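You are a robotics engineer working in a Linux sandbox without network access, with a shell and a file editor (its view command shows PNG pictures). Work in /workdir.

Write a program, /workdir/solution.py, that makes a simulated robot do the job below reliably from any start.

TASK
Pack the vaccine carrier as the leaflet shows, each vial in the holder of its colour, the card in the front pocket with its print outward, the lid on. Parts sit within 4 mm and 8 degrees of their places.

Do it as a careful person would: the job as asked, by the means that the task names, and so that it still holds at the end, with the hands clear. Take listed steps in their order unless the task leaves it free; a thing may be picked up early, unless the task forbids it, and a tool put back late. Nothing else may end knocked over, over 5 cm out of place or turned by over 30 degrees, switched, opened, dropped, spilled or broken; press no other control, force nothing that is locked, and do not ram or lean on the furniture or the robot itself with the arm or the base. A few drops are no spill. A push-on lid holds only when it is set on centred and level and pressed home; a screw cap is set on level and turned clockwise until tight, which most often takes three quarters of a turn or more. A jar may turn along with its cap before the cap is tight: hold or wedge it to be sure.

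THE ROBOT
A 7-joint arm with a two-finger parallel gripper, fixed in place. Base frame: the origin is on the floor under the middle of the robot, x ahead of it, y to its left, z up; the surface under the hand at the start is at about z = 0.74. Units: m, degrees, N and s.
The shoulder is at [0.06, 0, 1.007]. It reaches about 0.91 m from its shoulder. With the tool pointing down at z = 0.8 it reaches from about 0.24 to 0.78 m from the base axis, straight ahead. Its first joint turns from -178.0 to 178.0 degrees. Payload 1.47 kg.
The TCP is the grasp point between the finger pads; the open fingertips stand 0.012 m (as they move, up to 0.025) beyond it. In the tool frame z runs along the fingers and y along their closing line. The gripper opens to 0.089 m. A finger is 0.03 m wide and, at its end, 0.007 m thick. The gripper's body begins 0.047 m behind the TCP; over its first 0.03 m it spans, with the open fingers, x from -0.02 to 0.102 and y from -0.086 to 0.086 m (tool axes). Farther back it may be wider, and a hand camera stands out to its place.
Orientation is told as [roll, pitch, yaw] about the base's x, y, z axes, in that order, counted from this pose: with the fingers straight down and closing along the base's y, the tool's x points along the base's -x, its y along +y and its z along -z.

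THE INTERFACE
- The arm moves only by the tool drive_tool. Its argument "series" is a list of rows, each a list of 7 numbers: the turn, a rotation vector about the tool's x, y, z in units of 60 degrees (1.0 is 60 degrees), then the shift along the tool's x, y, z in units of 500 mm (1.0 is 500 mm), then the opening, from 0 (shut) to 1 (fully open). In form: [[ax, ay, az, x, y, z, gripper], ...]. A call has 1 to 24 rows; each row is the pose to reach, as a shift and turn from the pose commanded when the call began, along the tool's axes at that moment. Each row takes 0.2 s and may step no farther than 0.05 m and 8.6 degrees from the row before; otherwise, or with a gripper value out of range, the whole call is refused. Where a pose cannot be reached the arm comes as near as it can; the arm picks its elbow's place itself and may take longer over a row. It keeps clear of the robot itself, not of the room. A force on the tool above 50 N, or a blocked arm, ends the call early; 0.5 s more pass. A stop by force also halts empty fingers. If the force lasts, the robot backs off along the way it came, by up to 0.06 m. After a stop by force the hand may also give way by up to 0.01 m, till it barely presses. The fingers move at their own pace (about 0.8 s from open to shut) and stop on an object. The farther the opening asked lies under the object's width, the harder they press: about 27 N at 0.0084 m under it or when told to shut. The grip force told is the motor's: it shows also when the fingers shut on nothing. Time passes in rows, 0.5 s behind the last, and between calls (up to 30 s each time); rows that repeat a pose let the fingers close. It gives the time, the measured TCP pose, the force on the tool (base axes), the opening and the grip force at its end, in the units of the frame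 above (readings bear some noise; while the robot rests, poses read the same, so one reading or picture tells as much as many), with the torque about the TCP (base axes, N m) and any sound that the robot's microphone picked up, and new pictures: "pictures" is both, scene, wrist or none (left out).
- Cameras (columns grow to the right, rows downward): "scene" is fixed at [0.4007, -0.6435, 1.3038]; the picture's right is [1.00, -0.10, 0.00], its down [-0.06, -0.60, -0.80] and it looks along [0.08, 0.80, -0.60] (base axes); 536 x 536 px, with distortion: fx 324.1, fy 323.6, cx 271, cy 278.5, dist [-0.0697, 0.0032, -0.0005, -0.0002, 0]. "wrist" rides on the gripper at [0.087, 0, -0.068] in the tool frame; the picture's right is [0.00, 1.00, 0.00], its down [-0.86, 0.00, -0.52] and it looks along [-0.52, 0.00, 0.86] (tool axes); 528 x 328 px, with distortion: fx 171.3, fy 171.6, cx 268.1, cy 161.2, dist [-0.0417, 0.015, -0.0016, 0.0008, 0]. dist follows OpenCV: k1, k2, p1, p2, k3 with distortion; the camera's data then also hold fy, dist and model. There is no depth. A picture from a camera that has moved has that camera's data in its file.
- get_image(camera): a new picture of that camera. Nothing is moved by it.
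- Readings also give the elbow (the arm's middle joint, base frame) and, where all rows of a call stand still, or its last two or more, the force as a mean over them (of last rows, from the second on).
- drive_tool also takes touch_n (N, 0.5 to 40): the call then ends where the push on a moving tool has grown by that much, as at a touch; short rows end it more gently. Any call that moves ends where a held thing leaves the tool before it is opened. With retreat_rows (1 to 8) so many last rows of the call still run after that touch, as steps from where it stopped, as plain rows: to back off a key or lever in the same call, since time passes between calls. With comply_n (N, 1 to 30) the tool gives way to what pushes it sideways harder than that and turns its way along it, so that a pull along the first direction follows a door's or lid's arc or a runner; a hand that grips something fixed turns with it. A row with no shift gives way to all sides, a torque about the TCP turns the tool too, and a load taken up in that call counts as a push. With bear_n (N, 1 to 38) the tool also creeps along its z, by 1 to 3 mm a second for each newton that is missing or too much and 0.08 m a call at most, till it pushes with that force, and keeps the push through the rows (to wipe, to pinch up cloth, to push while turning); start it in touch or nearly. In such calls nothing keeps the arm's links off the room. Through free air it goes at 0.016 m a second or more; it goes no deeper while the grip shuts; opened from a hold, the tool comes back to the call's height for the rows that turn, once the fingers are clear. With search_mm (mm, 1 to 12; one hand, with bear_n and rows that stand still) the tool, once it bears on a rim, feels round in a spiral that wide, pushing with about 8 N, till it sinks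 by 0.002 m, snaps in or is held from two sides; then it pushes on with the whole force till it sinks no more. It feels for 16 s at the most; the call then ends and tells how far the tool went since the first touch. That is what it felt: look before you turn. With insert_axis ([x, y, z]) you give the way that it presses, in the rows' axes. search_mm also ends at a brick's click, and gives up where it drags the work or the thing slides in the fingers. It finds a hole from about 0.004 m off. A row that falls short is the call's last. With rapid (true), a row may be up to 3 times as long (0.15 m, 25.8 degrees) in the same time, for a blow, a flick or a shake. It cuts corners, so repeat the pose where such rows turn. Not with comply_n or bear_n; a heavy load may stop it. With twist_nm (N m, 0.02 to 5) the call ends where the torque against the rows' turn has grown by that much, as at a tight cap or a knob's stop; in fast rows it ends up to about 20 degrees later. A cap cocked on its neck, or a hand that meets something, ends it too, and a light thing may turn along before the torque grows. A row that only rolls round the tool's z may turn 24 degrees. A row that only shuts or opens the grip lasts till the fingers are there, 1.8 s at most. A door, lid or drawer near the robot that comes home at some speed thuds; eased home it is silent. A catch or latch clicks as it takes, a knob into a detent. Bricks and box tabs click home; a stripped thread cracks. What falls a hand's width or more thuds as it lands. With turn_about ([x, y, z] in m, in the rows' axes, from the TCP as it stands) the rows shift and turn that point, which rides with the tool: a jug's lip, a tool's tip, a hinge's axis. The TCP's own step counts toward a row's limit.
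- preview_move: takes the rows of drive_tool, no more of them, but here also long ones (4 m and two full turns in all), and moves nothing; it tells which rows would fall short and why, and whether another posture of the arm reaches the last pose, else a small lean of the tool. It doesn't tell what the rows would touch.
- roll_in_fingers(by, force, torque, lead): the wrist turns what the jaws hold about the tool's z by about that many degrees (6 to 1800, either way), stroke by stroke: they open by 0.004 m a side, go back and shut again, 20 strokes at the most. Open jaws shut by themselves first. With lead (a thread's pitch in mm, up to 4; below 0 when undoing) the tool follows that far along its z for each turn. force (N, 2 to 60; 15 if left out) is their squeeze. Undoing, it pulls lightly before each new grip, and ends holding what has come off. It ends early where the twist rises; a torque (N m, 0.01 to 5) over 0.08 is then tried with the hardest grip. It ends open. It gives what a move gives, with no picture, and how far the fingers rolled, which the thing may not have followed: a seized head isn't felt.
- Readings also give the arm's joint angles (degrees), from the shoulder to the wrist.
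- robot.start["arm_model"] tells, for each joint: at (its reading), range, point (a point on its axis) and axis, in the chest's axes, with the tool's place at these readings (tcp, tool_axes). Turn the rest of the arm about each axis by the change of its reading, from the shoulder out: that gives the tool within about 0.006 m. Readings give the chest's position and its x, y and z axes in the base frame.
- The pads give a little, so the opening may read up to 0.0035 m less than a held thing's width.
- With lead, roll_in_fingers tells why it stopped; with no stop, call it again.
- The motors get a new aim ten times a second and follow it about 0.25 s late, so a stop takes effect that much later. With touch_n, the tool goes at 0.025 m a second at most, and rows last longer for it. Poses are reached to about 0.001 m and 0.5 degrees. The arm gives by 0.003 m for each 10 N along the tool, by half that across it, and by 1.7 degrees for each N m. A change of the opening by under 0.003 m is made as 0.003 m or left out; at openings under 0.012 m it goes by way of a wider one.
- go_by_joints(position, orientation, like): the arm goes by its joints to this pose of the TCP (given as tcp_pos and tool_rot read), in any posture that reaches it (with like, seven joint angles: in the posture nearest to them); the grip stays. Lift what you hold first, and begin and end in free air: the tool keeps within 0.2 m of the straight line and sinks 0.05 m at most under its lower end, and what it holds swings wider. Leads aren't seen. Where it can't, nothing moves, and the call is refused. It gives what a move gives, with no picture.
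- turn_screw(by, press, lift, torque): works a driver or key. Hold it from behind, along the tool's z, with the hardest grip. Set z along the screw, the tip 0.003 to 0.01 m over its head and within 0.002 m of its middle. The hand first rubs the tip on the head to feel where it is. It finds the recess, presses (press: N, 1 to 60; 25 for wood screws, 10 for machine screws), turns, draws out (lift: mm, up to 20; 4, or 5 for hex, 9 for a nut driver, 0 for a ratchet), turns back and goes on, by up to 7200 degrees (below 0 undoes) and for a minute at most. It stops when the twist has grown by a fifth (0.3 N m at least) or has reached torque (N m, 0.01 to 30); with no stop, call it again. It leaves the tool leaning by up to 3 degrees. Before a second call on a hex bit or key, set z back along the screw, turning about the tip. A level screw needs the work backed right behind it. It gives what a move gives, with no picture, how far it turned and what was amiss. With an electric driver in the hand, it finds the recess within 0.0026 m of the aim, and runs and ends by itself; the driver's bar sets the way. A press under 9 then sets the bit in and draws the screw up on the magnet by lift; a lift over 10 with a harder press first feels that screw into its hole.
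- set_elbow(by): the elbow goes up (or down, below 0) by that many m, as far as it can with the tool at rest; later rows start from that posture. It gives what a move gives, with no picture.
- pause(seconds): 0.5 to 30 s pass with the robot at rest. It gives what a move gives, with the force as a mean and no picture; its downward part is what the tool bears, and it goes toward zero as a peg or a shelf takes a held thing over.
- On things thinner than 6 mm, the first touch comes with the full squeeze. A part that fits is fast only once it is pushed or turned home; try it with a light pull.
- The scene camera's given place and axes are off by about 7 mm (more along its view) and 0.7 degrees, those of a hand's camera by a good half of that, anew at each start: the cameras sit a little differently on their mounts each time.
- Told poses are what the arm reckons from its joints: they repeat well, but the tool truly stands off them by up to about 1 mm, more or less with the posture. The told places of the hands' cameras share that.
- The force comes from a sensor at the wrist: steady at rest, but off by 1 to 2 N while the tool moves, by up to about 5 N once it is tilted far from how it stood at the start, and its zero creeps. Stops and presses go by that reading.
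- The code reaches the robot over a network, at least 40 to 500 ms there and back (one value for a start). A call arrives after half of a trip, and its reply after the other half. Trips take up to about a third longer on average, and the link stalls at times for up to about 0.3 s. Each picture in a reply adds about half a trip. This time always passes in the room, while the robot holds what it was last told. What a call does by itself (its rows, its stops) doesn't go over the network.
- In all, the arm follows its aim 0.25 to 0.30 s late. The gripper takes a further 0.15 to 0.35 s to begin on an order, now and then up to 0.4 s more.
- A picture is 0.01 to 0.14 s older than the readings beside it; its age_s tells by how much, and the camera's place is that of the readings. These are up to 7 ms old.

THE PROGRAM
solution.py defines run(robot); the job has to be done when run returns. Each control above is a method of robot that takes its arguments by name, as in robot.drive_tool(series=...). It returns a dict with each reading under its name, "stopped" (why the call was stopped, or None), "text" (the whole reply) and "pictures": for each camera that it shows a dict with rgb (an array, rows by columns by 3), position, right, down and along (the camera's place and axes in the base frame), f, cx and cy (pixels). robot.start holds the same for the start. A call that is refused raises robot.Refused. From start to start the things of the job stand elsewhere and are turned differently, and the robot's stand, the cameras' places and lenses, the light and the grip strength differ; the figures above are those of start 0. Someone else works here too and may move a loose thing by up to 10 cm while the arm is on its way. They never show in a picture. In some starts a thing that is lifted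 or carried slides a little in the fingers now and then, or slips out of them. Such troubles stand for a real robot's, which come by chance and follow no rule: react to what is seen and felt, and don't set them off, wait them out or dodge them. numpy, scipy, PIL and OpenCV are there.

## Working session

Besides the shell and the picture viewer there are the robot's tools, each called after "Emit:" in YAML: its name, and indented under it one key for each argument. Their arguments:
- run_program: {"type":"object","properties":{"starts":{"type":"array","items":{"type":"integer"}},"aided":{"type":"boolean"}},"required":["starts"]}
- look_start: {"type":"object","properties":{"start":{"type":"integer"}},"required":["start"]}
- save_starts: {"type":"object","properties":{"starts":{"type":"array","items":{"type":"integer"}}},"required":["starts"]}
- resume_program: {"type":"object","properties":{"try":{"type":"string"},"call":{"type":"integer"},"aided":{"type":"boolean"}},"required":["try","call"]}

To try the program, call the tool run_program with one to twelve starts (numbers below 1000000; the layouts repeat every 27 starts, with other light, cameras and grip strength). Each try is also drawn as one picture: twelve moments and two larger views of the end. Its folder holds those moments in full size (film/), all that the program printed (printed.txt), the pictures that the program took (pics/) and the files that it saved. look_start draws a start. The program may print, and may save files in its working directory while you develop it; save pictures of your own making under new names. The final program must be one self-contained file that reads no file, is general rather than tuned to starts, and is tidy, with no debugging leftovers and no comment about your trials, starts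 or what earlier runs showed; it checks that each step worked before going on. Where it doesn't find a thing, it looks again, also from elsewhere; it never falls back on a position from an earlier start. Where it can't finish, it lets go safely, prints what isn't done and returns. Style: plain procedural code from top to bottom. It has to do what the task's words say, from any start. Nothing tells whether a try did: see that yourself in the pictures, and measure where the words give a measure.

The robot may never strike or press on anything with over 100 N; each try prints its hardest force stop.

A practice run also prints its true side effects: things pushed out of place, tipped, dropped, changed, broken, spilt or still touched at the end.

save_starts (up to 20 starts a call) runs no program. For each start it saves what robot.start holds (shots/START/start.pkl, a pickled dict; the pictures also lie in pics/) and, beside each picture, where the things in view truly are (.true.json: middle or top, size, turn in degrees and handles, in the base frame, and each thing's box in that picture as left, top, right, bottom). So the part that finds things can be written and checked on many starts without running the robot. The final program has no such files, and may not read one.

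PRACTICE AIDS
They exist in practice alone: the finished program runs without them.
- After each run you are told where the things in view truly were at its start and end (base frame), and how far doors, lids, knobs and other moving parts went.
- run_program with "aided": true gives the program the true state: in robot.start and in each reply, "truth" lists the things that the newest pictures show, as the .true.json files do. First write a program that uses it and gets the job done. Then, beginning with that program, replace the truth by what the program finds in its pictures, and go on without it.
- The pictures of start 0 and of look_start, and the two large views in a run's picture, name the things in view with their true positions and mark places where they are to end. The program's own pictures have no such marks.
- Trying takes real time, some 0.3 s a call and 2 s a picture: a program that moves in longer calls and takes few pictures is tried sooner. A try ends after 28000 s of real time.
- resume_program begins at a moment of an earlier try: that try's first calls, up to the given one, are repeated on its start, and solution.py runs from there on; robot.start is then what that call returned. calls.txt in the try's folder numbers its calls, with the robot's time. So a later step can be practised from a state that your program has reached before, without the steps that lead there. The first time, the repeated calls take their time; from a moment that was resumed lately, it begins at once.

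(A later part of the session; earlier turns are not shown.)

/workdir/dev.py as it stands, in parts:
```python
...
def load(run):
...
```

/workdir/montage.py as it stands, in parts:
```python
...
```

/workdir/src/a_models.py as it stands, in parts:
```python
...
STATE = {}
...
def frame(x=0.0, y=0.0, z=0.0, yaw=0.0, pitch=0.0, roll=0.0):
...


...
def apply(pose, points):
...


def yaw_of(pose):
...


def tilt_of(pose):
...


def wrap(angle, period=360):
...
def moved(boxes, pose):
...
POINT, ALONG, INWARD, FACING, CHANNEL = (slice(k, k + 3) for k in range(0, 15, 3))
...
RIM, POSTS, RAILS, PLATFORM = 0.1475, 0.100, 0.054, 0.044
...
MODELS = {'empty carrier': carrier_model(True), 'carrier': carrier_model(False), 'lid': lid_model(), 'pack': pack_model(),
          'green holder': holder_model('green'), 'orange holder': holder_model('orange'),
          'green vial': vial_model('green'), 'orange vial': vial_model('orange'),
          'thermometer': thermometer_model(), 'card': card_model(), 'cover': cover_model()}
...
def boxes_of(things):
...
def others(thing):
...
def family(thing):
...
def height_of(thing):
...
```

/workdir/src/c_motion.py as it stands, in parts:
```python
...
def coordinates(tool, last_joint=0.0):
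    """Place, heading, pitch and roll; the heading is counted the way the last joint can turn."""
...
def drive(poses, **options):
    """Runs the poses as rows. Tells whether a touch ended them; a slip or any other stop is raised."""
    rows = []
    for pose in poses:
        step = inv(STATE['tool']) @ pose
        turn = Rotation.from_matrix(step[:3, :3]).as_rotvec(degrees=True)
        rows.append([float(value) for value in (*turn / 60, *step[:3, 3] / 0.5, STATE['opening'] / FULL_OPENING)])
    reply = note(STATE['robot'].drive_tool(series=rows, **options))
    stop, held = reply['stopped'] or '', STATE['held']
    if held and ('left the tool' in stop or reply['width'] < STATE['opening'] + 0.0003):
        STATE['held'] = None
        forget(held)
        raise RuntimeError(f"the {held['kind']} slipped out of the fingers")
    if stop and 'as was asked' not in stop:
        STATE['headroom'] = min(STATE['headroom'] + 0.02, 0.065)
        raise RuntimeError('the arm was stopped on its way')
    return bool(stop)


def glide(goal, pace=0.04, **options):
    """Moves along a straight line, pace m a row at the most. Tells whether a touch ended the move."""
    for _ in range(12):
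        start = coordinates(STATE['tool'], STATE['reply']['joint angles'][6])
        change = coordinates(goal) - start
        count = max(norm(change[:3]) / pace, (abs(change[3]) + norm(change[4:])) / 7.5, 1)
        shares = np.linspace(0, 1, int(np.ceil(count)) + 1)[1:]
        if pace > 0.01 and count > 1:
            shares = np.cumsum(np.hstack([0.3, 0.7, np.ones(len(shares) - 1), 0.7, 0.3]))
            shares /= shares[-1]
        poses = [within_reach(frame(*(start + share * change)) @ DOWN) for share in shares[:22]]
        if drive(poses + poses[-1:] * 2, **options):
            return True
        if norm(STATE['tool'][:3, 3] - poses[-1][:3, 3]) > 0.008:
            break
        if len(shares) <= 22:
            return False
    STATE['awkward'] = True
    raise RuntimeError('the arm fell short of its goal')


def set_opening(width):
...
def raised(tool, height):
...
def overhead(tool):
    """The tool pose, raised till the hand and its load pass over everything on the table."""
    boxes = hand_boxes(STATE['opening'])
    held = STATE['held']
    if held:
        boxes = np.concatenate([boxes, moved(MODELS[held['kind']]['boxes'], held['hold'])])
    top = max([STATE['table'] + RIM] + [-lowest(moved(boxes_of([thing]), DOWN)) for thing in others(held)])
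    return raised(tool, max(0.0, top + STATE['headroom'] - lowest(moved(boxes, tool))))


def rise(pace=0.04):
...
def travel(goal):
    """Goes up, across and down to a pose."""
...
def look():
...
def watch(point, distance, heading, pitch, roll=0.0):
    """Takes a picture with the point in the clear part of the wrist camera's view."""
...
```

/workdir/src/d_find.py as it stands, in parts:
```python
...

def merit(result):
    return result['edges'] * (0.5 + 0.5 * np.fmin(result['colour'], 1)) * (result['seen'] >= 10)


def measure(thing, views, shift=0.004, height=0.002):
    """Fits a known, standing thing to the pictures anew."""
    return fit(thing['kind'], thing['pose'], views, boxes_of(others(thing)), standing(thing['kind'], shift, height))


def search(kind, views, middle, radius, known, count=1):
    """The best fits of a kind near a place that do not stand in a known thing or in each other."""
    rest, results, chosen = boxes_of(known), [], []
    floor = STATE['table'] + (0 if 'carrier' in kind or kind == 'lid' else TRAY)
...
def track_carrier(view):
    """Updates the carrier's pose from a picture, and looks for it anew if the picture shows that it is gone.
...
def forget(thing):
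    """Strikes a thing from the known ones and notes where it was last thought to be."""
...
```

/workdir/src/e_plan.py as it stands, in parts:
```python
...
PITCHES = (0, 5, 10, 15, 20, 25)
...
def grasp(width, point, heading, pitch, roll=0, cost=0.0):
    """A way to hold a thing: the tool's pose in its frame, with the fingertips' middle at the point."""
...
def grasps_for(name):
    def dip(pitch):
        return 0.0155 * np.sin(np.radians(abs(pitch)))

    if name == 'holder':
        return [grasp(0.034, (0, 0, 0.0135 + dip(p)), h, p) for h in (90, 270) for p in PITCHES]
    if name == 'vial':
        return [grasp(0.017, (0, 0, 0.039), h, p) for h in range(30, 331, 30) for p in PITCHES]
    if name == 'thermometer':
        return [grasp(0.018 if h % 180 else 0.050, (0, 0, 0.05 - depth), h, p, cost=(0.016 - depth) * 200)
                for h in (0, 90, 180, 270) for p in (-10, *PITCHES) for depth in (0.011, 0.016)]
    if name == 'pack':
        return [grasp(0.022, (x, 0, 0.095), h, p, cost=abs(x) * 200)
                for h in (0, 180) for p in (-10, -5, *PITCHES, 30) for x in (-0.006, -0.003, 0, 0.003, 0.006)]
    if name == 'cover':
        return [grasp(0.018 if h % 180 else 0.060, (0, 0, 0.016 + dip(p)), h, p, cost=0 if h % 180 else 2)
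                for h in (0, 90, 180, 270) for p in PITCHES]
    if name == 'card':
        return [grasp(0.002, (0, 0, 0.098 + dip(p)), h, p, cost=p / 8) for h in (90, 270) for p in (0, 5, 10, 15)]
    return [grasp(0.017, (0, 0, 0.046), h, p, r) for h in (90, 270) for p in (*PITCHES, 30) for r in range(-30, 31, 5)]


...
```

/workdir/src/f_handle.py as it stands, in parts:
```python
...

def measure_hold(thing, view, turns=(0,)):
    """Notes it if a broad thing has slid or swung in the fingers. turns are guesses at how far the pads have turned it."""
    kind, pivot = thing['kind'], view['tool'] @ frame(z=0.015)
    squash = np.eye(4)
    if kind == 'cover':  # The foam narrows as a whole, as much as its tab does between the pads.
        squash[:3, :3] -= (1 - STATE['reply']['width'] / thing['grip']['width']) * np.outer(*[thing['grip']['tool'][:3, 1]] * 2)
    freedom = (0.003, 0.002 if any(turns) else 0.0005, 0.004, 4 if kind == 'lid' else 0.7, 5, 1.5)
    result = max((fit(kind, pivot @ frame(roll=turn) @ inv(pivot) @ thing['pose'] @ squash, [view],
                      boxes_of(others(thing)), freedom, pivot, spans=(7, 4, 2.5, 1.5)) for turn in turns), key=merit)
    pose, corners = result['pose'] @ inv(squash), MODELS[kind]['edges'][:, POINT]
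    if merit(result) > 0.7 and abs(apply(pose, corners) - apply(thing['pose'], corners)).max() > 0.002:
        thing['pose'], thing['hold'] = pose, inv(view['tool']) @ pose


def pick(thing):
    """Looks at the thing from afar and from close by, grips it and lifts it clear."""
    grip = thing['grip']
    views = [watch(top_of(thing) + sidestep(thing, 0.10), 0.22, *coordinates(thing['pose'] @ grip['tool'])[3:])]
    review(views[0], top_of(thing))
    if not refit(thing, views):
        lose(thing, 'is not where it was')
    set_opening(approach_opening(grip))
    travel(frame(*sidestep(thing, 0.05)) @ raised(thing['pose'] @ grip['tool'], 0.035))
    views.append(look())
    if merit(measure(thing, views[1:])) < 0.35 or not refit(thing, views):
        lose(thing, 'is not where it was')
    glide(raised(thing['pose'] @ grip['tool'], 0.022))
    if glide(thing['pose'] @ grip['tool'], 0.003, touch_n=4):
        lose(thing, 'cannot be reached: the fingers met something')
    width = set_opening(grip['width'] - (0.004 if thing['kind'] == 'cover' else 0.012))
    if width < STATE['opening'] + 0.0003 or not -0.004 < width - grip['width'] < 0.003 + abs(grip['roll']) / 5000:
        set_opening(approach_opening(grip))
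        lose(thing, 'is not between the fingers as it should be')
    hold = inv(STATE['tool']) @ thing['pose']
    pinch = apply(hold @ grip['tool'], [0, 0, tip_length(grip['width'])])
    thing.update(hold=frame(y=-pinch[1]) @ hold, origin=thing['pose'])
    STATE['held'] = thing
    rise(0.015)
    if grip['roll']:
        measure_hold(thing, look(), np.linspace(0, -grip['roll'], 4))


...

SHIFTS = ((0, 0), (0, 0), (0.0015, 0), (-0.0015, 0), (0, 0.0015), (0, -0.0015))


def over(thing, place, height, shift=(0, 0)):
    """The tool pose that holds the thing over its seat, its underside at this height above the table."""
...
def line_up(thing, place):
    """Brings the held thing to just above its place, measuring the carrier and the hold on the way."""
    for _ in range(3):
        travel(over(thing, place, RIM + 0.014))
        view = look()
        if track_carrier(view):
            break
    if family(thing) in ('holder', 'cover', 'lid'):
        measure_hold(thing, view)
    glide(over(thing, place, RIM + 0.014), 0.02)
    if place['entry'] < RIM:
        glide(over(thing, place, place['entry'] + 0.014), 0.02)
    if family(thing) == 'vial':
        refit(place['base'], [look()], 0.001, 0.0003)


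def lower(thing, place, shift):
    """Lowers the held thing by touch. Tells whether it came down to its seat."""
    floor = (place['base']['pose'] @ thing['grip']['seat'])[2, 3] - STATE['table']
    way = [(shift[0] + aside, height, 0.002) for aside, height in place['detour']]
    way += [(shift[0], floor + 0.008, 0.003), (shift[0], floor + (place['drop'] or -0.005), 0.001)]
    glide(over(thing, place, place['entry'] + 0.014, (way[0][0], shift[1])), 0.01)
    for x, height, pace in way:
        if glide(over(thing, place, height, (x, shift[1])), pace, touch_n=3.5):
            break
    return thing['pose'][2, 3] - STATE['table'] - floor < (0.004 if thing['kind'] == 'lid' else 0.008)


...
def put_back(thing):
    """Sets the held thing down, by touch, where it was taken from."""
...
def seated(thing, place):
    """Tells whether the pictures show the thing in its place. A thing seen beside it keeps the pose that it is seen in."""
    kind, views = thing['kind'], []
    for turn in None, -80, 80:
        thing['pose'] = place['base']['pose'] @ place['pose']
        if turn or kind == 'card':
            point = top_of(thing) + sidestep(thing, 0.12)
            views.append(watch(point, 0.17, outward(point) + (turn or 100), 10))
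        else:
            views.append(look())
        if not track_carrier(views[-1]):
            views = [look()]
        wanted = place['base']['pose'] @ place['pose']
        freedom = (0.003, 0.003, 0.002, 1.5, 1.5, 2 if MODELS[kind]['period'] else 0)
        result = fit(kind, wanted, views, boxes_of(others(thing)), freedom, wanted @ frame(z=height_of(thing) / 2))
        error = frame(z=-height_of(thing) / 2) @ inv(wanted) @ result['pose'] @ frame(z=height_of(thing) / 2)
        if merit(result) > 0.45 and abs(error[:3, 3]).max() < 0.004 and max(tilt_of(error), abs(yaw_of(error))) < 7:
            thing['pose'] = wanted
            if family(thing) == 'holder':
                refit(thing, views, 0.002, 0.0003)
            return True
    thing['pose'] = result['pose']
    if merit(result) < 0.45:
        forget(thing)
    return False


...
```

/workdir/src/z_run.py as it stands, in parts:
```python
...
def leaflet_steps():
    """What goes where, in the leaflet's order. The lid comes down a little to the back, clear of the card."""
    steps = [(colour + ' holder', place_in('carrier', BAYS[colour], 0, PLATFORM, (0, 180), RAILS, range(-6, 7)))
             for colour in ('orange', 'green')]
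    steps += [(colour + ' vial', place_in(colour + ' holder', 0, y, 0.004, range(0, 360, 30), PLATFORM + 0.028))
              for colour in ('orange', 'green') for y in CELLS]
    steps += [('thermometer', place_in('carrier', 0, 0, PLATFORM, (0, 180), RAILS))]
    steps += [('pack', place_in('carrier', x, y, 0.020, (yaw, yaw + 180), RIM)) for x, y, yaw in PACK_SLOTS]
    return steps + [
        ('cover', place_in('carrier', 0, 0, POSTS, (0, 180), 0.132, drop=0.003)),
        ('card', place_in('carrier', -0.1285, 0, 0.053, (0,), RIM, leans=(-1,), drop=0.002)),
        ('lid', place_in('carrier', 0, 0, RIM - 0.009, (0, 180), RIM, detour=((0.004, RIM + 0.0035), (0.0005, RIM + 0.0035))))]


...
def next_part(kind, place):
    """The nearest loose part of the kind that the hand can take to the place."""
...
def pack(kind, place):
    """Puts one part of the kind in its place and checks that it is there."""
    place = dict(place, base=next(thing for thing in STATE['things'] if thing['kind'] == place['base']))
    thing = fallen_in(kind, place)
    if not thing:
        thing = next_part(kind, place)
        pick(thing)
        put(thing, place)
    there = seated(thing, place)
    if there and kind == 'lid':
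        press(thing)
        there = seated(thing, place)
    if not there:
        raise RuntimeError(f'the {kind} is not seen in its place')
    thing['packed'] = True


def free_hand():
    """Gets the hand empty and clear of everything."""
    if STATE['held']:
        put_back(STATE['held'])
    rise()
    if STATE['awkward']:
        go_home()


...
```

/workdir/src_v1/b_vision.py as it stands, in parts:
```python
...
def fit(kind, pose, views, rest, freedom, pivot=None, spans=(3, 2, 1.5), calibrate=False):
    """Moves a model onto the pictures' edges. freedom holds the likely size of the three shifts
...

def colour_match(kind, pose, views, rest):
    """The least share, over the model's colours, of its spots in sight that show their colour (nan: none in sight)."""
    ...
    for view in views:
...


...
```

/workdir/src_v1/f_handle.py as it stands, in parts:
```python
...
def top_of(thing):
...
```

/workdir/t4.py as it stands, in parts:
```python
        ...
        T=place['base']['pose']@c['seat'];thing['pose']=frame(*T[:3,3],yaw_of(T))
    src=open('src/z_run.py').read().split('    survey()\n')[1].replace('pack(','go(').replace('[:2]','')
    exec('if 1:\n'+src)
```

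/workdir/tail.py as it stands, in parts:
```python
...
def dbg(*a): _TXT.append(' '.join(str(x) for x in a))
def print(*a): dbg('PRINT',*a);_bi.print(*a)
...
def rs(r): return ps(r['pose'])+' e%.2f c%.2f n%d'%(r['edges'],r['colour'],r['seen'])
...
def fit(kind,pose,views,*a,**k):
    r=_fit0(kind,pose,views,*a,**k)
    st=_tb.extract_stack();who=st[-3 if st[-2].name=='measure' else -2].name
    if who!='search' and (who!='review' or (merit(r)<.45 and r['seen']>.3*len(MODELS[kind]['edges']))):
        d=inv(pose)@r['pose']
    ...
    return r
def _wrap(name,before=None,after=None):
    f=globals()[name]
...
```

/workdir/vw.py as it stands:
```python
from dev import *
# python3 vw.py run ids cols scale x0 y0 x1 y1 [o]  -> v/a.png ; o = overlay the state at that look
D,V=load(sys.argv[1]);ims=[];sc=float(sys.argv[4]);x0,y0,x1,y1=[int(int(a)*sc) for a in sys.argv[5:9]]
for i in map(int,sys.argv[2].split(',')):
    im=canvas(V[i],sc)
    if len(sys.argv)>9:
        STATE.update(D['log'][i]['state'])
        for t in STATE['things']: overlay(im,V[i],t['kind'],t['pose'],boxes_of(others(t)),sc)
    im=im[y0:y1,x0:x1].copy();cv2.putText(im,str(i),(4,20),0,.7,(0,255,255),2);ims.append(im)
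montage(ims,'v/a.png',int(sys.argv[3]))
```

View /workdir/v/a.png

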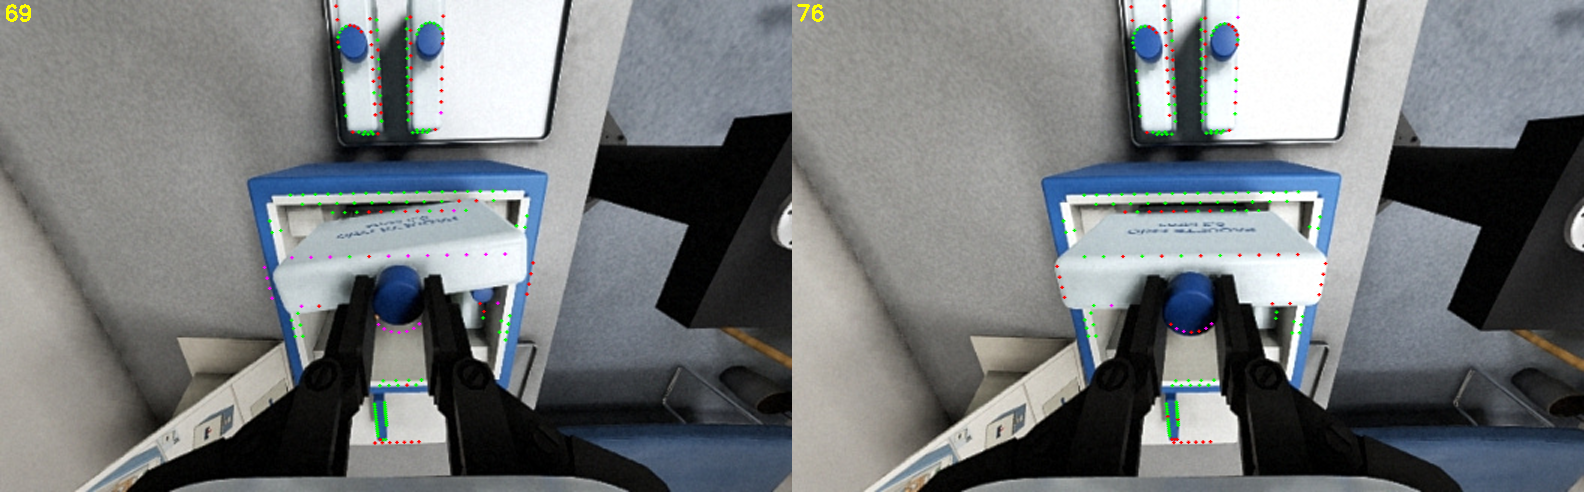

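```bash
cd /workdir && cat > holds.py <<'E'
from dev import *
W={'cover':'cover','pack':'pack','card':'card','lid':'lid','vial':'capped','holder':'holder','thermometer':'thermo'}
for run in [g.split('/')[1] for a in sys.argv[1:] for g in sorted(glob.glob(f'runs/{a}_*'))]:
    D=pickle.load(open(f'runs/{run}/log.pkl','rb'));last=None
    for i,l in enumerate(D['log']):
        h=l['state']['held']
        if not h or not l['truth']: continue
        c=apply(h['pose'],[0,0,height_of(h)/2]);T=[t for t in l['truth'] if W[family(h)] in t['name'] and norm(t['centre']-c)<.03]
        if not T: continue
        t=min(T,key=lambda t:norm(t['centre']-c));d=(t['centre']-c)*1000;dy=wrap(t['yaw']+90-yaw_of(h['pose']),180) if family(h)!='vial' else 0
        key=(h['kind'],round(h['origin'][0,3],3),round(h['origin'][1,3],3))
        if (norm(d)>3 or abs(t['tilt']-tilt_of(h['pose']))>1.6 or abs(dy)>2) and key!=last:
            last=key;hd=frame(yaw=coordinates(l['tool'])[3]);print(run,i,h['kind'],'diff(heading frame)',np.round(d@hd[:3,:3],1),'dyaw %.1f'%dy,'tilt',t['tilt'],'thought %.1f'%tilt_of(h['pose']),'w',l['width'])
E
python3 holds.py 016; grep -h "TRUTH" runs/011*/dbg.txt runs/010*/dbg.txt | awk -F'[][]' '{split($2,a,","); if (a[1]^2+a[2]^2+a[3]^2>9) print}' | cut -c1-120 | head; grep -A3 -B6 -h "LOWERED \(holder\|orange holder\|green holder\|thermometer\|card\) False" runs/016*/dbg.txt | grep -E "TRUTH|LOWERED|genexpr" | cut -c1-170
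```

```text
  TRUTH cover coolant pack tool-frame diff [-292.0, 19.6, -107.3] tilt 0 w 0.0159
  TRUTH cover vaccine carrier tool-frame diff [-16.8, -2.4, 100.3] tilt 0 w 0.0149
  TRUTH card coolant pack tool-frame diff [-324.0, -136.7, -15.2] tilt 0 w 0.0016
  TRUTH card coolant pack tool-frame diff [-1.9, -41.1, 140.2] tilt 1 w 0.0016
  TRUTH lid coolant pack tool-frame diff [-158.4, -49.6, -143.9] tilt 0 w 0.0189
  TRUTH lid vaccine carrier tool-frame diff [-59.5, -11.1, 100.9] tilt 0 w 0.0181
  TRUTH green vial green-capped vial tool-frame diff [-0.3, 0.3, -3.5] tilt 1 w 0.0179
  TRUTH green vial green-capped vial tool-frame diff [0.4, -0.8, -3.2] tilt 0 w 0.0179
  TRUTH cover foam cover tool-frame diff [0.0, -2.4, -3.3] tilt 0 w 0.0157
  TRUTH cover foam cover tool-frame diff [0.1, -3.3, -2.8] tilt 0 w 0.0147
  TRUTH orange holder orange vial holder tool-frame diff [-1.2, 0.5, 8.5] tilt 3 w 0.0336
  fit <genexpr> orange holder [12] (0.6842 0.1870 0.8939 y-0.9 t5.2) e0.53 c0.91 n66 d [-0.1, -2.5, -7.7] [-4.3, 0.0, -0.4]
LOWERED orange holder False (0, 0) depth 19.9 [0.1, 0.1, 0.2] (0.0368 0.0004 0.0639 y-0.1 t3.3)
  TRUTH orange holder orange vial holder tool-frame diff [-1.1, 0.2, 8.6] tilt 3 w 0.0336
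  TRUTH thermometer carrier thermometer tool-frame diff [-0.9, 0.2, -1.2] tilt 0 w 0.0499
LOWERED thermometer False (0, 0) depth 11.4 [-0.7, -0.4, 0.2] (0.0003 0.0008 0.0554 y0.1 t0.4)
  TRUTH thermometer carrier thermometer tool-frame diff [-0.6, -0.3, -0.6] tilt 0 w 0.0499
LOWERED card False (0, 0) depth 57.0 [-0.4, -0.5, 0.1] (-0.1267 0.0003 0.1100 y-0.2 t1.3)Traceback (most recent call last):
  File "/workdir/holds.py", line 13, in <module>
    last=key;hd=frame(yaw=coordinates(l['tool'])[3]);print(run,i,h['kind'],'diff(heading frame)',np.round(d@hd[:3,:3],1),'dyaw %.1f'%dy,'tilt',t['tilt'],'thought %.1f'%tilt_of(h['pose']),'w',l['width'])
                          ~~~~~~~~~~~^^^^^^^^^^^
  File "/workdir/src/c_motion.py", line 36, in coordinates
    middle = outward(tool[:3, 3]) - last_joint
             ~~~~~~~^^^^^^^^^^^^^
  File "/workdir/src/c_motion.py", line 30, in outward
    return 180 + np.degrees(np.arctan2(point[1], point[0] - STATE['shoulder'][0]))
                                                            ~~~~~^^^^^^^^^^^^
KeyError: 'shoulder'
```

```bash
cd /workdir && sed -i "s/;last=None/;last=None;STATE.update(D['end'])/" holds.py && python3 holds.py 016; grep -B5 -A16 "LOWERED orange holder False" runs/016_start10/dbg.txt | grep -E "TRUTH|LOWERED|genexpr|LOOK|PLAN" | cut -c1-170
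```

```text
016_start10 12 orange holder diff(heading frame) [ 0.4  1.  -8.5] dyaw 0.4 tilt 3 thought 3.3 w 0.0336
016_start21 77 pack diff(heading frame) [ 0.3 -0.1 -3.3] dyaw 0.9 tilt 0 thought 0.0 w 0.0229
016_start5 35 orange vial diff(heading frame) [-0.2 -0.3  0.1] dyaw 0.0 tilt 2 thought 0.2 w 0.0179
016_start6 46 green vial diff(heading frame) [-0.7 -0.8  0.6] dyaw 0.0 tilt 2 thought 0.3 w 0.0175
016_start8 45 green vial diff(heading frame) [ 2.1  0.2 -2.4] dyaw 0.0 tilt 0 thought 0.1 w 0.0173
016_start8 60 thermometer diff(heading frame) [-1.4 -0.  -4. ] dyaw -0.2 tilt 1 thought 0.2 w 0.018
016_start8 68 pack diff(heading frame) [ 0.6  0.4 -6. ] dyaw 8.9 tilt 0 thought 0.3 w 0.0227
016_start9 35 orange vial diff(heading frame) [-0.7  0.3  1.7] dyaw 0.0 tilt 2 thought 0.1 w 0.018
LOOK 12 put/line_up call 37 [0.682, 0.187, 0.941, 270.2, 5.4, 3.4] q [-16, 42, 48, 75, -28, 70, -59]
  TRUTH orange holder orange vial holder tool-frame diff [-1.2, 0.5, 8.5] tilt 3 w 0.0336
  fit <genexpr> orange holder [12] (0.6842 0.1870 0.8939 y-0.9 t5.2) e0.53 c0.91 n66 d [-0.1, -2.5, -7.7] [-4.3, 0.0, -0.4]
LOWERED orange holder False (0, 0) depth 19.9 [0.1, 0.1, 0.2] (0.0368 0.0004 0.0639 y-0.1 t3.3)
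LOOK 13 put/line_up call 46 [0.682, 0.187, 0.941, 270.7, 4.9, 3.0] q [-14, 42, 46, 74, -27, 70, -60]
  TRUTH orange holder orange vial holder tool-frame diff [-1.1, 0.2, 8.6] tilt 3 w 0.0336
  fit <genexpr> orange holder [13] (0.6850 0.1889 0.8925 y0.4 t3.2) e0.92 c1.00 n66 d [0.6, -0.4, -9.2] [-0.2, -0.2, 0.3]
LOWERED orange holder True (0, 0) depth 1.2 [0.1, -0.2, 0.1] (0.0359 0.0004 0.0452 y-0.1 t3.0)
LOOK 14 seated call 55 [0.681, 0.187, 0.94, 269.9, 5.3, 2.9] q [-15, 42, 46, 75, -26, 70, -60]
PLAN green holder effort 8.8 [0.542, 0.565, 0.785, 269.516, 15.0, 0.0] [0.614, 0.183, 0.825, 268.863, 14.979, -3.106]
LOOK 15 pick/watch call 58 [0.542, 0.504, 0.903, 269.7, 14.9, 0.1] q [15, 50, 46, 71, -27, 60, -33]
LOOK 16 pick call 63 [0.542, 0.565, 0.818, 269.6, 15.2, -0.3] q [27, 65, 41, 55, -30, 58, -32]
```

```bash
cd /workdir && grep -h "held thing left" runs/01*/dbg.txt runs/00*/dbg.txt | cut -c1-200; grep -h -A1 "Setback.*slipped" runs/016*/dbg.txt | cut -c1-100;  grep -h -B2 "Setback.*slipped" runs/016*/dbg.txt | cut -c1-220; python3 vw.py 016_start9 79,80 2 1.5 0 0 528 328 o
```

```text
  drive 374 {} t 567.4 stop stopped in row 4: the held thing left the tool; the commanded pose is now the measured one err 0.0008 [0.7002, -0.1339, 0.8839] F [-0.4, -0.5, 0.0] w 0.0088 q 
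  drive 36 {} t 83.2 stop stopped in row 4: the held thing left the tool; the commanded pose is now the measured one err 0.0005 [0.5908, 0.3252, 0.8032] F [0.3, -0.1, -0.1] w 0.0213 q 
  drive 86 {} t 168.3 stop stopped in row 4: the held thing left the tool; the commanded pose is now the measured one err 0.0005 [0.5381, 0.27, 0.8266] F [0.0, 0.2, 0.3] w 0.0053 q 
  drive 37 {} t 74.3 stop stopped in row 6: the held thing left the tool; the commanded pose is now the measured one err 0.0221 [0.4367, 0.4394, 0.9299] F [-0.2, -0.4, -0.5] w 0.022 q 
  drive 142 {} t 222.8 stop stopped in row 6: the held thing left the tool; the commanded pose is now the measured one err 0.0145 [0.5628, 0.2062, 0.8948] F [-0.4, -0.1, -0.1] w 0.0052 q 
  drive 341 {} t 601.2 stop stopped in row 7: the held thing left the tool; the commande err 0.0915 [0.5773, -0.1342, 0.9408] F [-0.9, -0.5, -0.5] w 0.0088 
  drive 490 {} t 1011.2 stop stopped in row 6: the held thing left the tool; the commande err 0.1089 [0.5161, -0.3646, 0.9265] F [-0.4, 0.1, 0.6] w 0.0 
  drive 534 {} t 1113.2 stop stopped in row 5: the held thing left the tool; the commande err 0.1349 [0.7203, 0.3276, 0.8611] F [-0.3, -0.1, 1.2] w 0.004 
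  drive 399 {} t 772.8 stop stopped in row 3: the held thing left the tool; the commande err 0.0010 [0.7138, -0.3454, 0.7835] F [1.5, 1.4, -0.8] w 0.0588 
PRINT Setback: the pack slipped out of the fingers.
LOOK 71 next_part/survey/views_from/watch call 343 [0.507, -0.114, 0.945, 165.7, 20.0, 0.1] q [-3, -
--
PRINT Setback: the card slipped out of the fingers.
LOOK 92 next_part/survey/views_from/watch call 493 [0.454, -0.315, 0.946, 141.4, 20.3, -0.1] q [-67,
--
PRINT Setback: the lid slipped out of the fingers.
LOOK 101 next_part/survey/views_from/watch call 538 [0.649, 0.303, 0.946, 207.3, 20.1, 0.0] q [25, 2
  drive 339 {'touch_n': 4} t 597.6 stop  err 0.0005 [0.5773, -0.1342, 0.8649] F [-0.4, -0.4, -0.6] w 0.0356 
  drive 341 {} t 601.2 stop stopped in row 7: the held thing left the tool; the commande err 0.0915 [0.5773, -0.1342, 0.9408] F [-0.9, -0.5, -0.5] w 0.0088 
PRINT Setback: the pack slipped out of the fingers.
--
  drive 488 {'touch_n': 4} t 1007.3 stop  err 0.0002 [0.5152, -0.3647, 0.8664] F [-0.3, -0.1, 0.8] w 0.0194 
  drive 490 {} t 1011.2 stop stopped in row 6: the held thing left the tool; the commande err 0.1089 [0.5161, -0.3646, 0.9265] F [-0.4, 0.1, 0.6] w 0.0 
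PRINT Setback: the card slipped out of the fingers.
--
  drive 532 {'touch_n': 4} t 1109.3 stop  err 0.0003 [0.7203, 0.327, 0.8083] F [-0.3, -0.1, 1.3] w 0.031 
  drive 534 {} t 1113.2 stop stopped in row 5: the held thing left the tool; the commande err 0.1349 [0.7203, 0.3276, 0.8611] F [-0.3, -0.1, 1.2] w 0.004 
PRINT Setback: the lid slipped out of the fingers.
```

View /workdir/v/a.png

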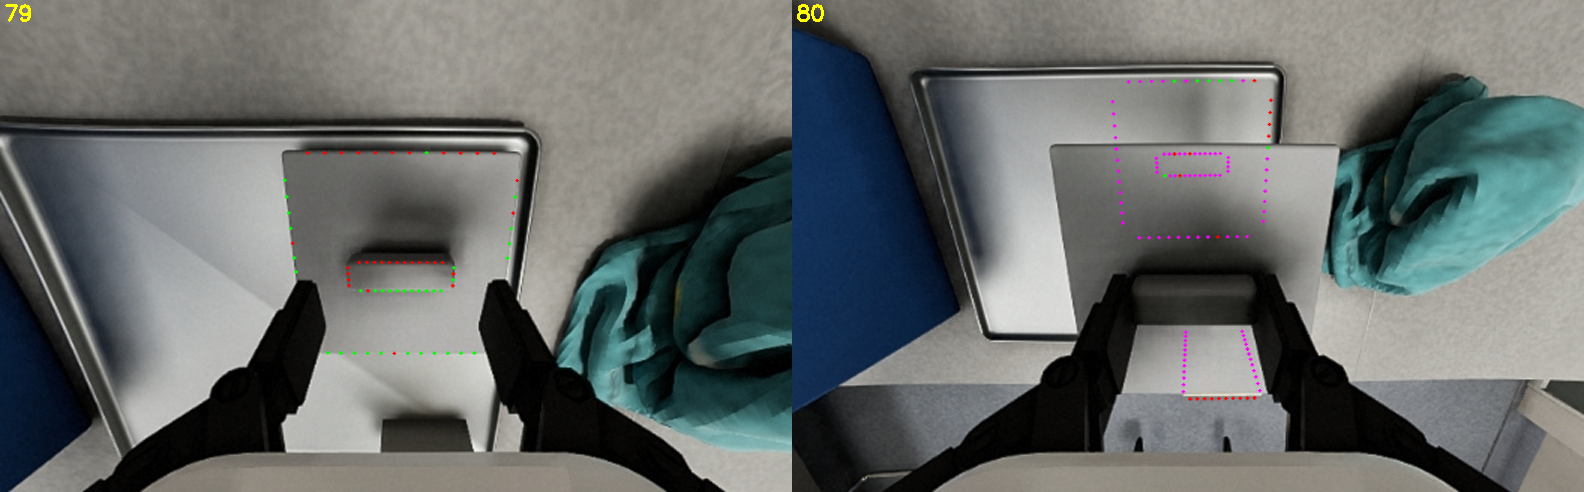

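```bash
cd /workdir && python3 - <<'E'
def sub(f,a,b):
    s=open(f).read();assert s.count(a)==1,(f,a,s.count(a));open(f,'w').write(s.replace(a,b))
def between(f,a,b,new):
    s=open(f).read();i=s.index(a);j=s.index(b,i);open(f,'w').write(s[:i]+new+s[j:])
f='src/c_motion.py'
between(f,"    stop, held = reply","\n\ndef glide","""    stop, held = reply['stopped'] or '', STATE['held']
    if held and reply['width'] < STATE['opening'] + 0.4 * (held['width'] - STATE['opening']):
        STATE['held'] = None
        forget(held)
        raise RuntimeError(f"the {held['kind']} slipped out of the fingers")
    if stop and 'as was asked' not in stop and 'left the tool' not in stop:
        STATE['headroom'] = min(STATE['headroom'] + 0.02, 0.065)
        raise RuntimeError('the arm was stopped on its way')
    return 'as was asked' in stop
""")
sub(f,"""        if norm(STATE['tool'][:3, 3] - poses[-1][:3, 3]) > 0.008:
""","""        if STATE['reply']['stopped']:
            continue
        if norm(STATE['tool'][:3, 3] - poses[-1][:3, 3]) > 0.008:
""")
sub(f,"""    held = STATE['held']
    if held:
        boxes = np.concatenate([boxes, moved(MODELS[held['kind']]['boxes'], held['hold'])])
""","""    held, headroom = STATE['held'], STATE['headroom']
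    if held:
        boxes = np.concatenate([boxes, moved(MODELS[held['kind']]['boxes'], held['hold'])])
        headroom += 0.002 * abs(held['grip']['roll'])
""")
sub(f,"top + STATE['headroom'] - lowest","top + headroom - lowest")
f='src/b_vision.py'
sub(f,"def colour_match(",'''def merit(result):
    return result['edges'] * (0.5 + 0.5 * np.fmin(result['colour'], 1)) * (result['seen'] >= 10)


def best_fit(kind, poses, views, rest, freedom, pivot):
    """The best of the fits from several guesses; the first guess is the likeliest and wins a close race."""
    first = fit(kind, poses[0], views, rest, freedom, pivot)
    rival = max((fit(kind, pose, views, rest, freedom, pivot, spans=(7, 4, 2.5, 1.5)) for pose in poses), key=merit)
    return rival if merit(rival) > merit(first) + 0.08 else first


def colour_match(''')
f='src/d_find.py'
between(f,"def merit","def measure","")
f='src/e_plan.py'
between(f,"        return [grasp(0.018 if h % 180 else 0.060","    if name == 'card'","""        return [grasp(0.060, (0, 0, 0.016 + dip(p)), h, p) for h in (0, 180) for p in (-10, *PITCHES)]
""")
f='src/f_handle.py'
between(f,"def measure_hold","def pick(",'''def likely_holds(thing):
    """Poses that a held thing may have come to: slid down, twisted on its round cap, or turned square by the pads."""
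    pose = thing['pose']
    poses = [pose]
    if thing['kind'] == 'pack':
        poses += [pose @ frame(yaw=twist) for twist in (-12, -6, 6, 12)]
    if thing['kind'] == 'lid':
        closing = STATE['tool'][:3, 1] @ pose[:3, :3]
        yaw, pitch = np.degrees([np.arctan(closing[1] / closing[0]), -np.arcsin(closing[2] * np.sign(closing[0]))])
        poses += [pose @ frame(z=0.058, yaw=yaw, pitch=share * pitch) @ frame(z=-0.058) for share in (0, 0.33, 0.67, 1)]
    return [raised(pose, -slide) for slide in (0, 0.005, 0.01) for pose in poses]


def measure_hold(thing, view):
    """Notes how a broad thing has slid or turned in the fingers. Tells whether it has."""
    kind, squash = thing['kind'], np.eye(4)
    if kind == 'cover':  # The foam narrows as a whole, as much as its tab does between the pads.
        squash[1, 1] = STATE['reply']['width'] / thing['grip']['width']
    freedom = {'lid': (0.003, 0.002, 0.004, 4, 5, 1.5), 'pack': (0.002, 0.0003, 0.004, 0.7, 1, 5)}
    result = best_fit(kind, [pose @ squash for pose in likely_holds(thing)], [view], boxes_of(others(thing)),
                      freedom.get(kind, (0.003, 0.0005, 0.004, 0.7, 5, 1.5)), view['tool'] @ frame(z=0.015))
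    pose, corners = result['pose'] @ inv(squash), MODELS[kind]['edges'][:, POINT]
    if merit(result) < 0.7 or abs(apply(pose, corners) - apply(thing['pose'], corners)).max() < 0.002:
        return False
    thing['pose'], thing['hold'] = pose, inv(view['tool']) @ pose
    return True


''')
sub(f,"""    if grip['roll']:
        measure_hold(thing, look(), np.linspace(0, -grip['roll'], 4))
""","")
sub(f,"origin=thing['pose'])","origin=thing['pose'], width=width)")
between(f,"    for _ in range(3):\n        travel(over(","    glide(over(thing, place, RIM + 0.014), 0.02)","""    for height in (0.014 + 0.003 * abs(thing['grip']['roll']), 0.014, 0.014, 0.014):
        travel(over(thing, place, RIM + height))
        view = look()
        slid = family(thing) in ('holder', 'pack', 'cover', 'lid') and measure_hold(thing, view)
        if track_carrier(view) and not slid and height == 0.014:
            break
""")
sub(f,"""    return thing['pose'][2, 3] - STATE['table'] - floor < (0.004 if thing['kind'] == 'lid' else 0.008)
""","""    return thing['pose'][2, 3] - STATE['table'] - floor < np.clip(place['entry'] - floor - 0.003, 0.005, 0.012)
""")
E
cat > t8.py <<'E'
from dev import *
import dev
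W={'cover':'cover','pack':'pack','card':'card','lid':'lid','vial':'capped','holder':'holder','thermometer':'thermo'}
kinds=sys.argv[1].split(',');R=[None];b0=dev.best_fit
def bf(*a): R[0]=b0(*a);return R[0]
dev.best_fit=bf
for run in [g.split('/')[1] for a in sys.argv[2:] for g in sorted(glob.glob(f'runs/{a}*'))]:
    D,V=load(run);out=[]
    for i,l in enumerate(D['log']):
        h=l['state']['held']
        if not h or family(h) not in kinds or 'line_up' not in l['who']: continue
        STATE.update(l['state']);STATE['reply']={'width':l['width']};p0=h['pose'].copy();measure_hold(h,V[i]);r=R[0]
        c=apply(r['pose'],[0,0,height_of(h)/2]);T=[t for t in l['truth'] or [] if W[family(h)] in t['name'] and norm(t['centre']-c)<.03]
        d=inv(p0)@r['pose'];s='%d m%.2f n%d d%s r%s'%(i,merit(r),r['seen'],np.round(d[:3,3]*1000,1).tolist(),np.round(Rotation.from_matrix(d[:3,:3]).as_rotvec(degrees=True),1).tolist())
        if T: s+=' err z%.0f y%.0f'%((c-T[0]['centre'])[2]*1000,wrap(T[0]['yaw']+90-yaw_of(r['pose']),180))
        out.append(s.replace(', ',','))
    print(run,'\n  '.join(out[:7]))
E
python3 t8.py pack 016; python3 t8.py lid 016_start10
```

```text
016_start10 65 m0.84 n43 d[1.0,-0.4,-0.0] r[-0.2,-0.8,0.1] err z-0 y-1
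  69 m0.75 n43 d[0.5,-0.8,-0.1] r[-0.4,0.5,0.3] err z-0 y0
  73 m0.63 n44 d[0.4,-0.7,-1.0] r[-0.3,0.2,-0.2] err z-1 y0
  77 m0.37 n43 d[1.3,0.9,-2.1] r[0.5,-2.3,-0.3] err z-2 y-0
016_start21 67 m0.83 n42 d[0.7,1.7,0.5] r[0.7,-0.8,-0.4] err z-0 y1
  76 m0.72 n43 d[-1.6,0.2,-1.3] r[0.1,-0.5,0.8] err z1 y1
  77 m0.79 n43 d[-1.8,1.4,-0.8] r[0.8,-0.3,1.0] err z2 y-0
  81 m0.66 n44 d[-0.3,2.2,0.1] r[1.1,0.2,-0.4] err z-1 y1
  82 m0.71 n45 d[2.6,0.9,0.1] r[0.0,-1.3,0.1] err z-1 y0
  86 m0.66 n44 d[3.6,1.8,-0.2] r[0.8,-3.0,-0.3] err z-2 y1
  87 m0.63 n43 d[2.6,1.5,0.4] r[0.8,-2.0,-0.3] err z-0 y1
016_start5 64 m0.90 n41 d[1.3,-0.6,1.2] r[-0.3,-0.6,0.2] err z1 y-0
  68 m0.69 n44 d[1.9,-1.4,0.5] r[-0.7,-0.4,0.3] err z2 y0
  72 m0.64 n44 d[0.8,-1.3,-0.0] r[-0.6,0.3,0.3] err z0 y0
  76 m0.63 n42 d[3.6,-3.3,-2.2] r[-1.7,-2.6,0.5] err z-1 y-1
016_start6 64 m0.90 n42 d[1.6,0.6,0.6] r[0.2,-0.8,-0.3] err z1 y-0
  68 m0.74 n43 d[0.3,0.5,0.7] r[0.2,0.7,-0.3] err z2 y0
  72 m0.61 n43 d[1.5,0.9,0.5] r[0.5,0.5,-0.4] err z2 y1
  76 m0.65 n43 d[3.5,0.7,-0.1] r[0.3,-2.7,0.1] err z1 y1
016_start8 64 m0.95 n41 d[0.8,0.3,0.3] r[0.1,-0.8,-0.1] err z0 y1
  68 m0.70 n43 d[-0.3,-0.1,-5.9] r[-0.5,0.6,8.3] err z0 y1
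  69 m0.68 n43 d[-0.5,-0.0,-6.0] r[0.0,0.3,8.4] err z1 y0
  70 m0.67 n42 d[0.1,0.1,-5.8] r[-0.1,0.5,8.3] err z0 y1
  71 m0.70 n43 d[0.2,-0.9,-5.6] r[-0.9,0.3,8.3] err z0 y1
  72 m0.70 n42 d[0.3,-0.4,-5.8] r[-0.4,0.4,8.4] err z0 y0
  73 m0.70 n43 d[0.7,-0.7,-5.6] r[-0.9,0.2,8.8] err z1 y0
016_start9 64 m0.91 n43 d[1.0,-0.4,1.0] r[-0.2,-0.3,-0.0] err z-1 y0
  68 m0.74 n43 d[0.9,-0.4,-0.9] r[-0.2,0.5,0.1] err z-0 y0
  72 m0.70 n43 d[-0.1,0.1,0.0] r[0.1,0.9,0.4] err z-0 y-0
  76 m0.45 n43 d[0.8,-0.6,0.2] r[-0.3,-0.7,-0.5] err z-0 y-0
016_start10 90 m0.96 n57 d[-12.1,0.4,-0.4] r[0.1,11.5,0.3]
  91 m0.96 n57 d[-11.5,0.5,-0.7] r[0.4,10.8,0.3]
  92 m0.98 n58 d[-11.3,-0.3,-1.2] r[0.4,10.5,0.4]
  93 m1.00 n58 d[-11.4,-0.1,-2.8] r[0.4,10.3,0.4]
  94 m0.92 n62 d[-11.4,-0.5,-3.9] r[0.0,9.9,0.7]
  95 m0.91 n64 d[-11.3,-0.0,-5.2] r[0.5,9.5,0.7]
  99 m0.98 n57 d[-11.8,0.4,-1.3] r[0.3,10.9,0.4]
```

```bash
cd /workdir && python3 - <<'E'
def sub(f,a,b):
    s=open(f).read();assert s.count(a)==1,(f,a,s.count(a));open(f,'w').write(s.replace(a,b))
def between(f,a,b,new):
    s=open(f).read();i=s.index(a);j=s.index(b,i);open(f,'w').write(s[:i]+new+s[j:])
f='src/f_handle.py'
between(f,"    freedom = {'lid'","    pose, corners","""    pivot, freedom = view['tool'] @ frame(z=0.015), (0.003, 0.0005, 0.004, 0.7, 5, 1.5)
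    if kind == 'lid':
        freedom = (0.003, 0.002, 0.004, 4, 5, 1.5)
    if kind == 'pack':
        pivot, freedom = thing['pose'], (0, 0, 0.004, 0, 0, 5)
    result = best_fit(kind, [pose @ squash for pose in likely_holds(thing)], [view], boxes_of(others(thing)), freedom, pivot)
""")
E
python3 t8.py pack 016 | cut -c1-90 | awk '{printf "%s |", $0} END {print ""}' | sed 's/\[0.0,0.0,/[/g;s/\[-0.0,0.0,/[/g;s/\[0.0,-0.0,/[/g;s/\[-0.0,-0.0,/[/g'; python3 t8.py holder,cover 016_start10 016_start21 016_start8;  python3 t8.py lid 016_start21 016_start5 016_start6
```

```text
016_start10 65 m0.84 n43 d[0.1] r[0.1] err z0 y-1 |  69 m0.66 n43 d[-1.8] r[0.1] err z-2 y0 |  73 m0.56 n43 d[-1.7] r[-0.3] err z-1 y0 |  77 m0.14 n43 d[1.4] r[-0.3] err z2 y-0 |016_start21 67 m0.68 n41 d[1.1] r[0.1] err z0 y1 |  76 m0.65 n43 d[-7.2] r[0.7] err z-4 y1 |  77 m0.65 n43 d[-6.7] r[0.9] err z-3 y0 |  81 m0.58 n43 d[0.9] r[-0.1] err z-0 y1 |  82 m0.49 n43 d[-1.9] r[-0.0] err z-3 y0 |  86 m0.40 n43 d[1.4] r[0.0] err z0 y1 |  87 m0.37 n43 d[1.0] r[0.2] err z0 y1 |016_start5 64 m0.75 n40 d[0.6] r[-0.0] err z1 y0 |  68 m0.44 n43 d[-1.5] r[-0.2] err z-0 y0 |  72 m0.44 n43 d[-2.0] r[-0.0] err z-2 y1 |  76 m0.35 n43 d[-0.9] r[-0.2] err z1 y0 |016_start6 64 m0.52 n42 d[0.2] r[-0.3] err z1 y-0 |  68 m0.58 n43 d[-0.5] r[-0.4] err z1 y0 |  72 m0.40 n43 d[-0.6] r[1.4] err z1 y-1 |  76 m0.56 n43 d[0.5] r[0.2] err z2 y0 |016_start8 64 m0.90 n41 d[0.6] r[-0.0] err z1 y1 |  68 m0.57 n43 d[-6.0] r[8.2] err z0 y1 |  69 m0.66 n43 d[-5.9] r[8.6] err z1 y0 |  70 m0.57 n43 d[-6.2] r[8.1] err z-0 y1 |  71 m0.77 n43 d[-6.1] r[7.8] err z-0 y1 |  72 m0.64 n43 d[-6.3] r[8.3] err z-0 y1 |  73 m0.70 n43 d[-6.6] r[8.4] err z-0 y1 |016_start9 64 m0.93 n41 d[0.6] r[-0.4] err z-1 y1 |  68 m0.61 n43 d[-1.6] r[-0.2] err z-1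 y1 |  72 m0.75 n43 d[-0.2] r[0.5] err z-0 y-1 |  76 m0.35 n43 d[0.2] r[-0.7] err z-0 y-0 |
016_start10 12 m0.94 n66 d[0.3,-0.3,-9.2] r[-0.3,-0.1,0.3] err z-1 y0
  13 m0.89 n66 d[0.5,-0.4,-9.4] r[-0.3,-0.2,0.2] err z-1 y-0
  17 m0.80 n69 d[-0.1,-0.2,-0.1] r[-0.4,-0.1,-0.1] err z-1 y0
  81 m0.52 n48 d[0.4,2.4,4.0] r[7.4,-0.1,2.0]
016_start21 12 m0.92 n66 d[-1.2,-0.3,0.1] r[-0.0,-0.2,-0.4] err z-1 y0
  16 m0.91 n66 d[-1.2,0.8,0.2] r[0.0,-0.2,-0.1] err z-1 y1
  91 m0.48 n46 d[0.0,0.9,-0.9] r[-0.0,0.0,0.2]
  92 m0.43 n47 d[0.3,3.8,3.2] r[5.0,-0.1,-0.7]
016_start8 12 m0.97 n66 d[-0.0,0.6,-0.3] r[0.3,0.0,-0.4] err z-1 y0
  16 m0.95 n66 d[0.2,0.8,-0.8] r[0.1,0.1,-0.3] err z-0 y0
  88 m0.51 n47 d[-1.3,-4.7,-12.4] r[-4.3,1.3,1.9] err z-13 y-2
016_start21 102 m0.86 n63 d[0.3,0.1,-0.2] r[0.0,-0.1,0.0]
  103 m0.87 n61 d[0.3,0.3,-0.2] r[0.0,-0.2,0.0]
  104 m0.93 n58 d[0.6,0.3,-0.2] r[-0.1,-0.3,0.0]
  105 m0.89 n61 d[0.7,-0.1,-0.2] r[-0.2,-0.6,-0.0]
  106 m0.91 n58 d[1.0,-0.1,-0.0] r[-0.3,-0.6,-0.1]
  107 m0.93 n57 d[1.2,-0.1,0.1] r[-0.3,-0.8,-0.0]
  111 m0.90 n58 d[0.1,-0.1,0.1] r[-0.1,0.0,-0.0]
016_start5 93 m0.91 n57 d[0.9,0.4,0.4] r[-0.2,-0.1,-0.3]
016_start6 89 m0.98 n55 d[0.1,-0.1,-0.0] r[-0.1,0.1,0.0]
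```

```bash
cd /workdir && python3 - <<'E'
def sub(f,a,b):
    s=open(f).read();assert s.count(a)==1,(f,a,s.count(a));open(f,'w').write(s.replace(a,b))
def between(f,a,b,new):
    s=open(f).read();i=s.index(a);j=s.index(b,i);open(f,'w').write(s[:i]+new+s[j:])
f='src/f_handle.py'
between(f,"    pivot, freedom = view","        return False\n    thing['pose'], thing['hold']","""    freedom = {'lid': (0.003, 0.002, 0.004, 4, 5, 1.5), 'pack': (0.002, 0.0003, 0.004, 0.7, 1, 5)}
    result = best_fit(kind, [pose @ squash for pose in likely_holds(thing)], [view], boxes_of(others(thing)),
                      freedom.get(kind, (0.003, 0.0005, 0.004, 0.7, 5, 1.5)), view['tool'] @ frame(z=0.015))
    pose, points, needed = result['pose'] @ inv(squash), MODELS[kind]['edges'][:, POINT], 0.7
    if kind == 'pack':  # Its rounded edges show no more than its twist.
        pose, needed = thing['pose'] @ frame(yaw=yaw_of(inv(thing['pose']) @ pose)), 0.45
    if merit(result) < needed or abs(apply(pose, points) - apply(thing['pose'], points)).max() < 0.002:
""")
between(f,"        freedom = (0.003, 0.003, 0.002, 1.5","            thing['pose'] = wanted\n","""        middle = wanted @ frame(z=height_of(thing) / 2)
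        poses = [middle @ frame(*miss) @ inv(middle) @ wanted for miss in MISSES]
        freedom = (0.003, 0.003, 0.002, 1.5, 1.5, 2 if MODELS[kind]['period'] else 0)
        result = best_fit(kind, poses, views, boxes_of(others(thing)), freedom, middle)
        error = inv(middle) @ result['pose'] @ inv(wanted) @ middle
        clear = merit(result) > (0.75 if kind == 'cover' and turn is None else 0.5)
        if clear and norm(error[:3, 3]) < 0.004 and max(tilt_of(error), abs(yaw_of(error))) < 7:
""")
sub(f,"SHIFTS = ((0, 0), (0, 0), (0.0015, 0), (-0.0015, 0), (0, 0.0015), (0, -0.0015))\n",
"""SHIFTS = ((0, 0), (0, 0), (0.0015, 0), (-0.0015, 0), (0, 0.0015), (0, -0.0015))
# How a part may lie when it has missed its seat, as shifts and turns about its middle.
MISSES = ((0, 0, 0), (0, 0, 0.009), (0.007, 0, 0, 0, -4), (-0.007, 0, 0, 0, 4), (0, 0.007, 0, 0, 0, 4), (0, -0.007, 0, 0, 0, -4))
""")
f='src/z_run.py'
sub(f,"0.132, drop=0.003","0.132, drop=0.001")
sub(f,"""        thing = next_part(kind, place)
        pick(thing)
""","""        thing = next_part(kind, place)
        if kind == 'lid':  # The held lid hides the carrier.
            track_carrier(watch(top_of(place['base']), 0.2, 270, 20))
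        pick(thing)
""")
sub(f,"""        put_back(STATE['held'])
    rise()
""","""        put_back(STATE['held'])
    if STATE['reply']['width'] > STATE['opening'] + 0.001:
        set_opening(STATE['reply']['width'] + 0.008)
    rise()
""")
sub('tail.py',"who=st[-3 if st[-2].name=='measure' else -2].name\n    if who!='search' and","who=st[-3 if st[-2].name=='measure' else -2].name\n    if who not in('search','best_fit','<genexpr>') and")
sub('tail.py',"def _wrap(","""_bf0=best_fit
def best_fit(kind,poses,views,*a):
    r=_bf0(kind,poses,views,*a);d=inv(poses[0])@r['pose']
    dbg('  fit',_tb.extract_stack()[-2].name,kind,[v.get('id') for v in views],rs(r),'d',np.round(d[:3,3]*1000,1).tolist(),np.round(Rotation.from_matrix(d[:3,:3]).as_rotvec(degrees=True),1).tolist())
    return r
def _wrap(""")
E
cat > t9.py <<'E'
from dev import *
import dev
# replays the first-view check of seated() on logged pictures
for run in [g.split('/')[1] for a in sys.argv[1:] for g in sorted(glob.glob(f'runs/{a}*'))]:
    D,V=load(run);out=[]
    for i,l in enumerate(D['log']):
        if not l['who'].startswith('seated'): continue
        STATE.update(l['state']);c=STATE['carrier']['pose']
        T=[t for t in STATE['things'] if not t['packed'] and norm(t['pose'][:2,3]-c[:2,3])<.14]
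        if not T: continue
        thing=T[0];kind=thing['kind'];wanted=thing['pose']
        middle = wanted @ frame(z=height_of(thing) / 2)
        poses = [middle @ frame(*miss) @ inv(middle) @ wanted for miss in MISSES]
        freedom = (0.003, 0.003, 0.002, 1.5, 1.5, 2 if MODELS[kind]['period'] else 0)
        r = best_fit(kind, poses, [V[i]], boxes_of(others(thing)), freedom, middle)
        e = inv(middle) @ r['pose'] @ inv(wanted) @ middle
        if kind=='cover' or norm(e[:3,3])>.0035 or tilt_of(e)>5 or merit(r)<.55: print(run,i,kind,'m%.2f'%merit(r),np.round(e[:3,3]*1000,1),'t%.1f'%tilt_of(e))
E
python3 t9.py 016 015
```

```text
016_start10 74 pack m0.84 [-2.4 -0.2 -3.2] t0.4
016_start10 78 pack m0.81 [-3. -0. -4.] t0.6
016_start10 82 cover m0.86 [ 6.9 -1.1  1.3] t5.3
016_start21 88 pack m0.91 [-0.2  5.   0.4] t4.0
016_start21 93 cover m0.86 [ 6.7 -1.1  1.4] t4.9
016_start5 81 cover m0.94 [ 1.5 -0.2 -0.6] t0.3
016_start6 69 pack m1.00 [-0.6 -3.9  0.6] t3.7
016_start6 81 cover m0.97 [-7.4  0.5  1.9] t5.5
016_start8 37 orange vial m0.93 [-3.9  0.4 -0.4] t4.8
016_start8 85 pack m0.96 [0.5 4.2 0.5] t3.9
016_start8 89 cover m0.91 [6.6 0.8 0.9] t5.3
```

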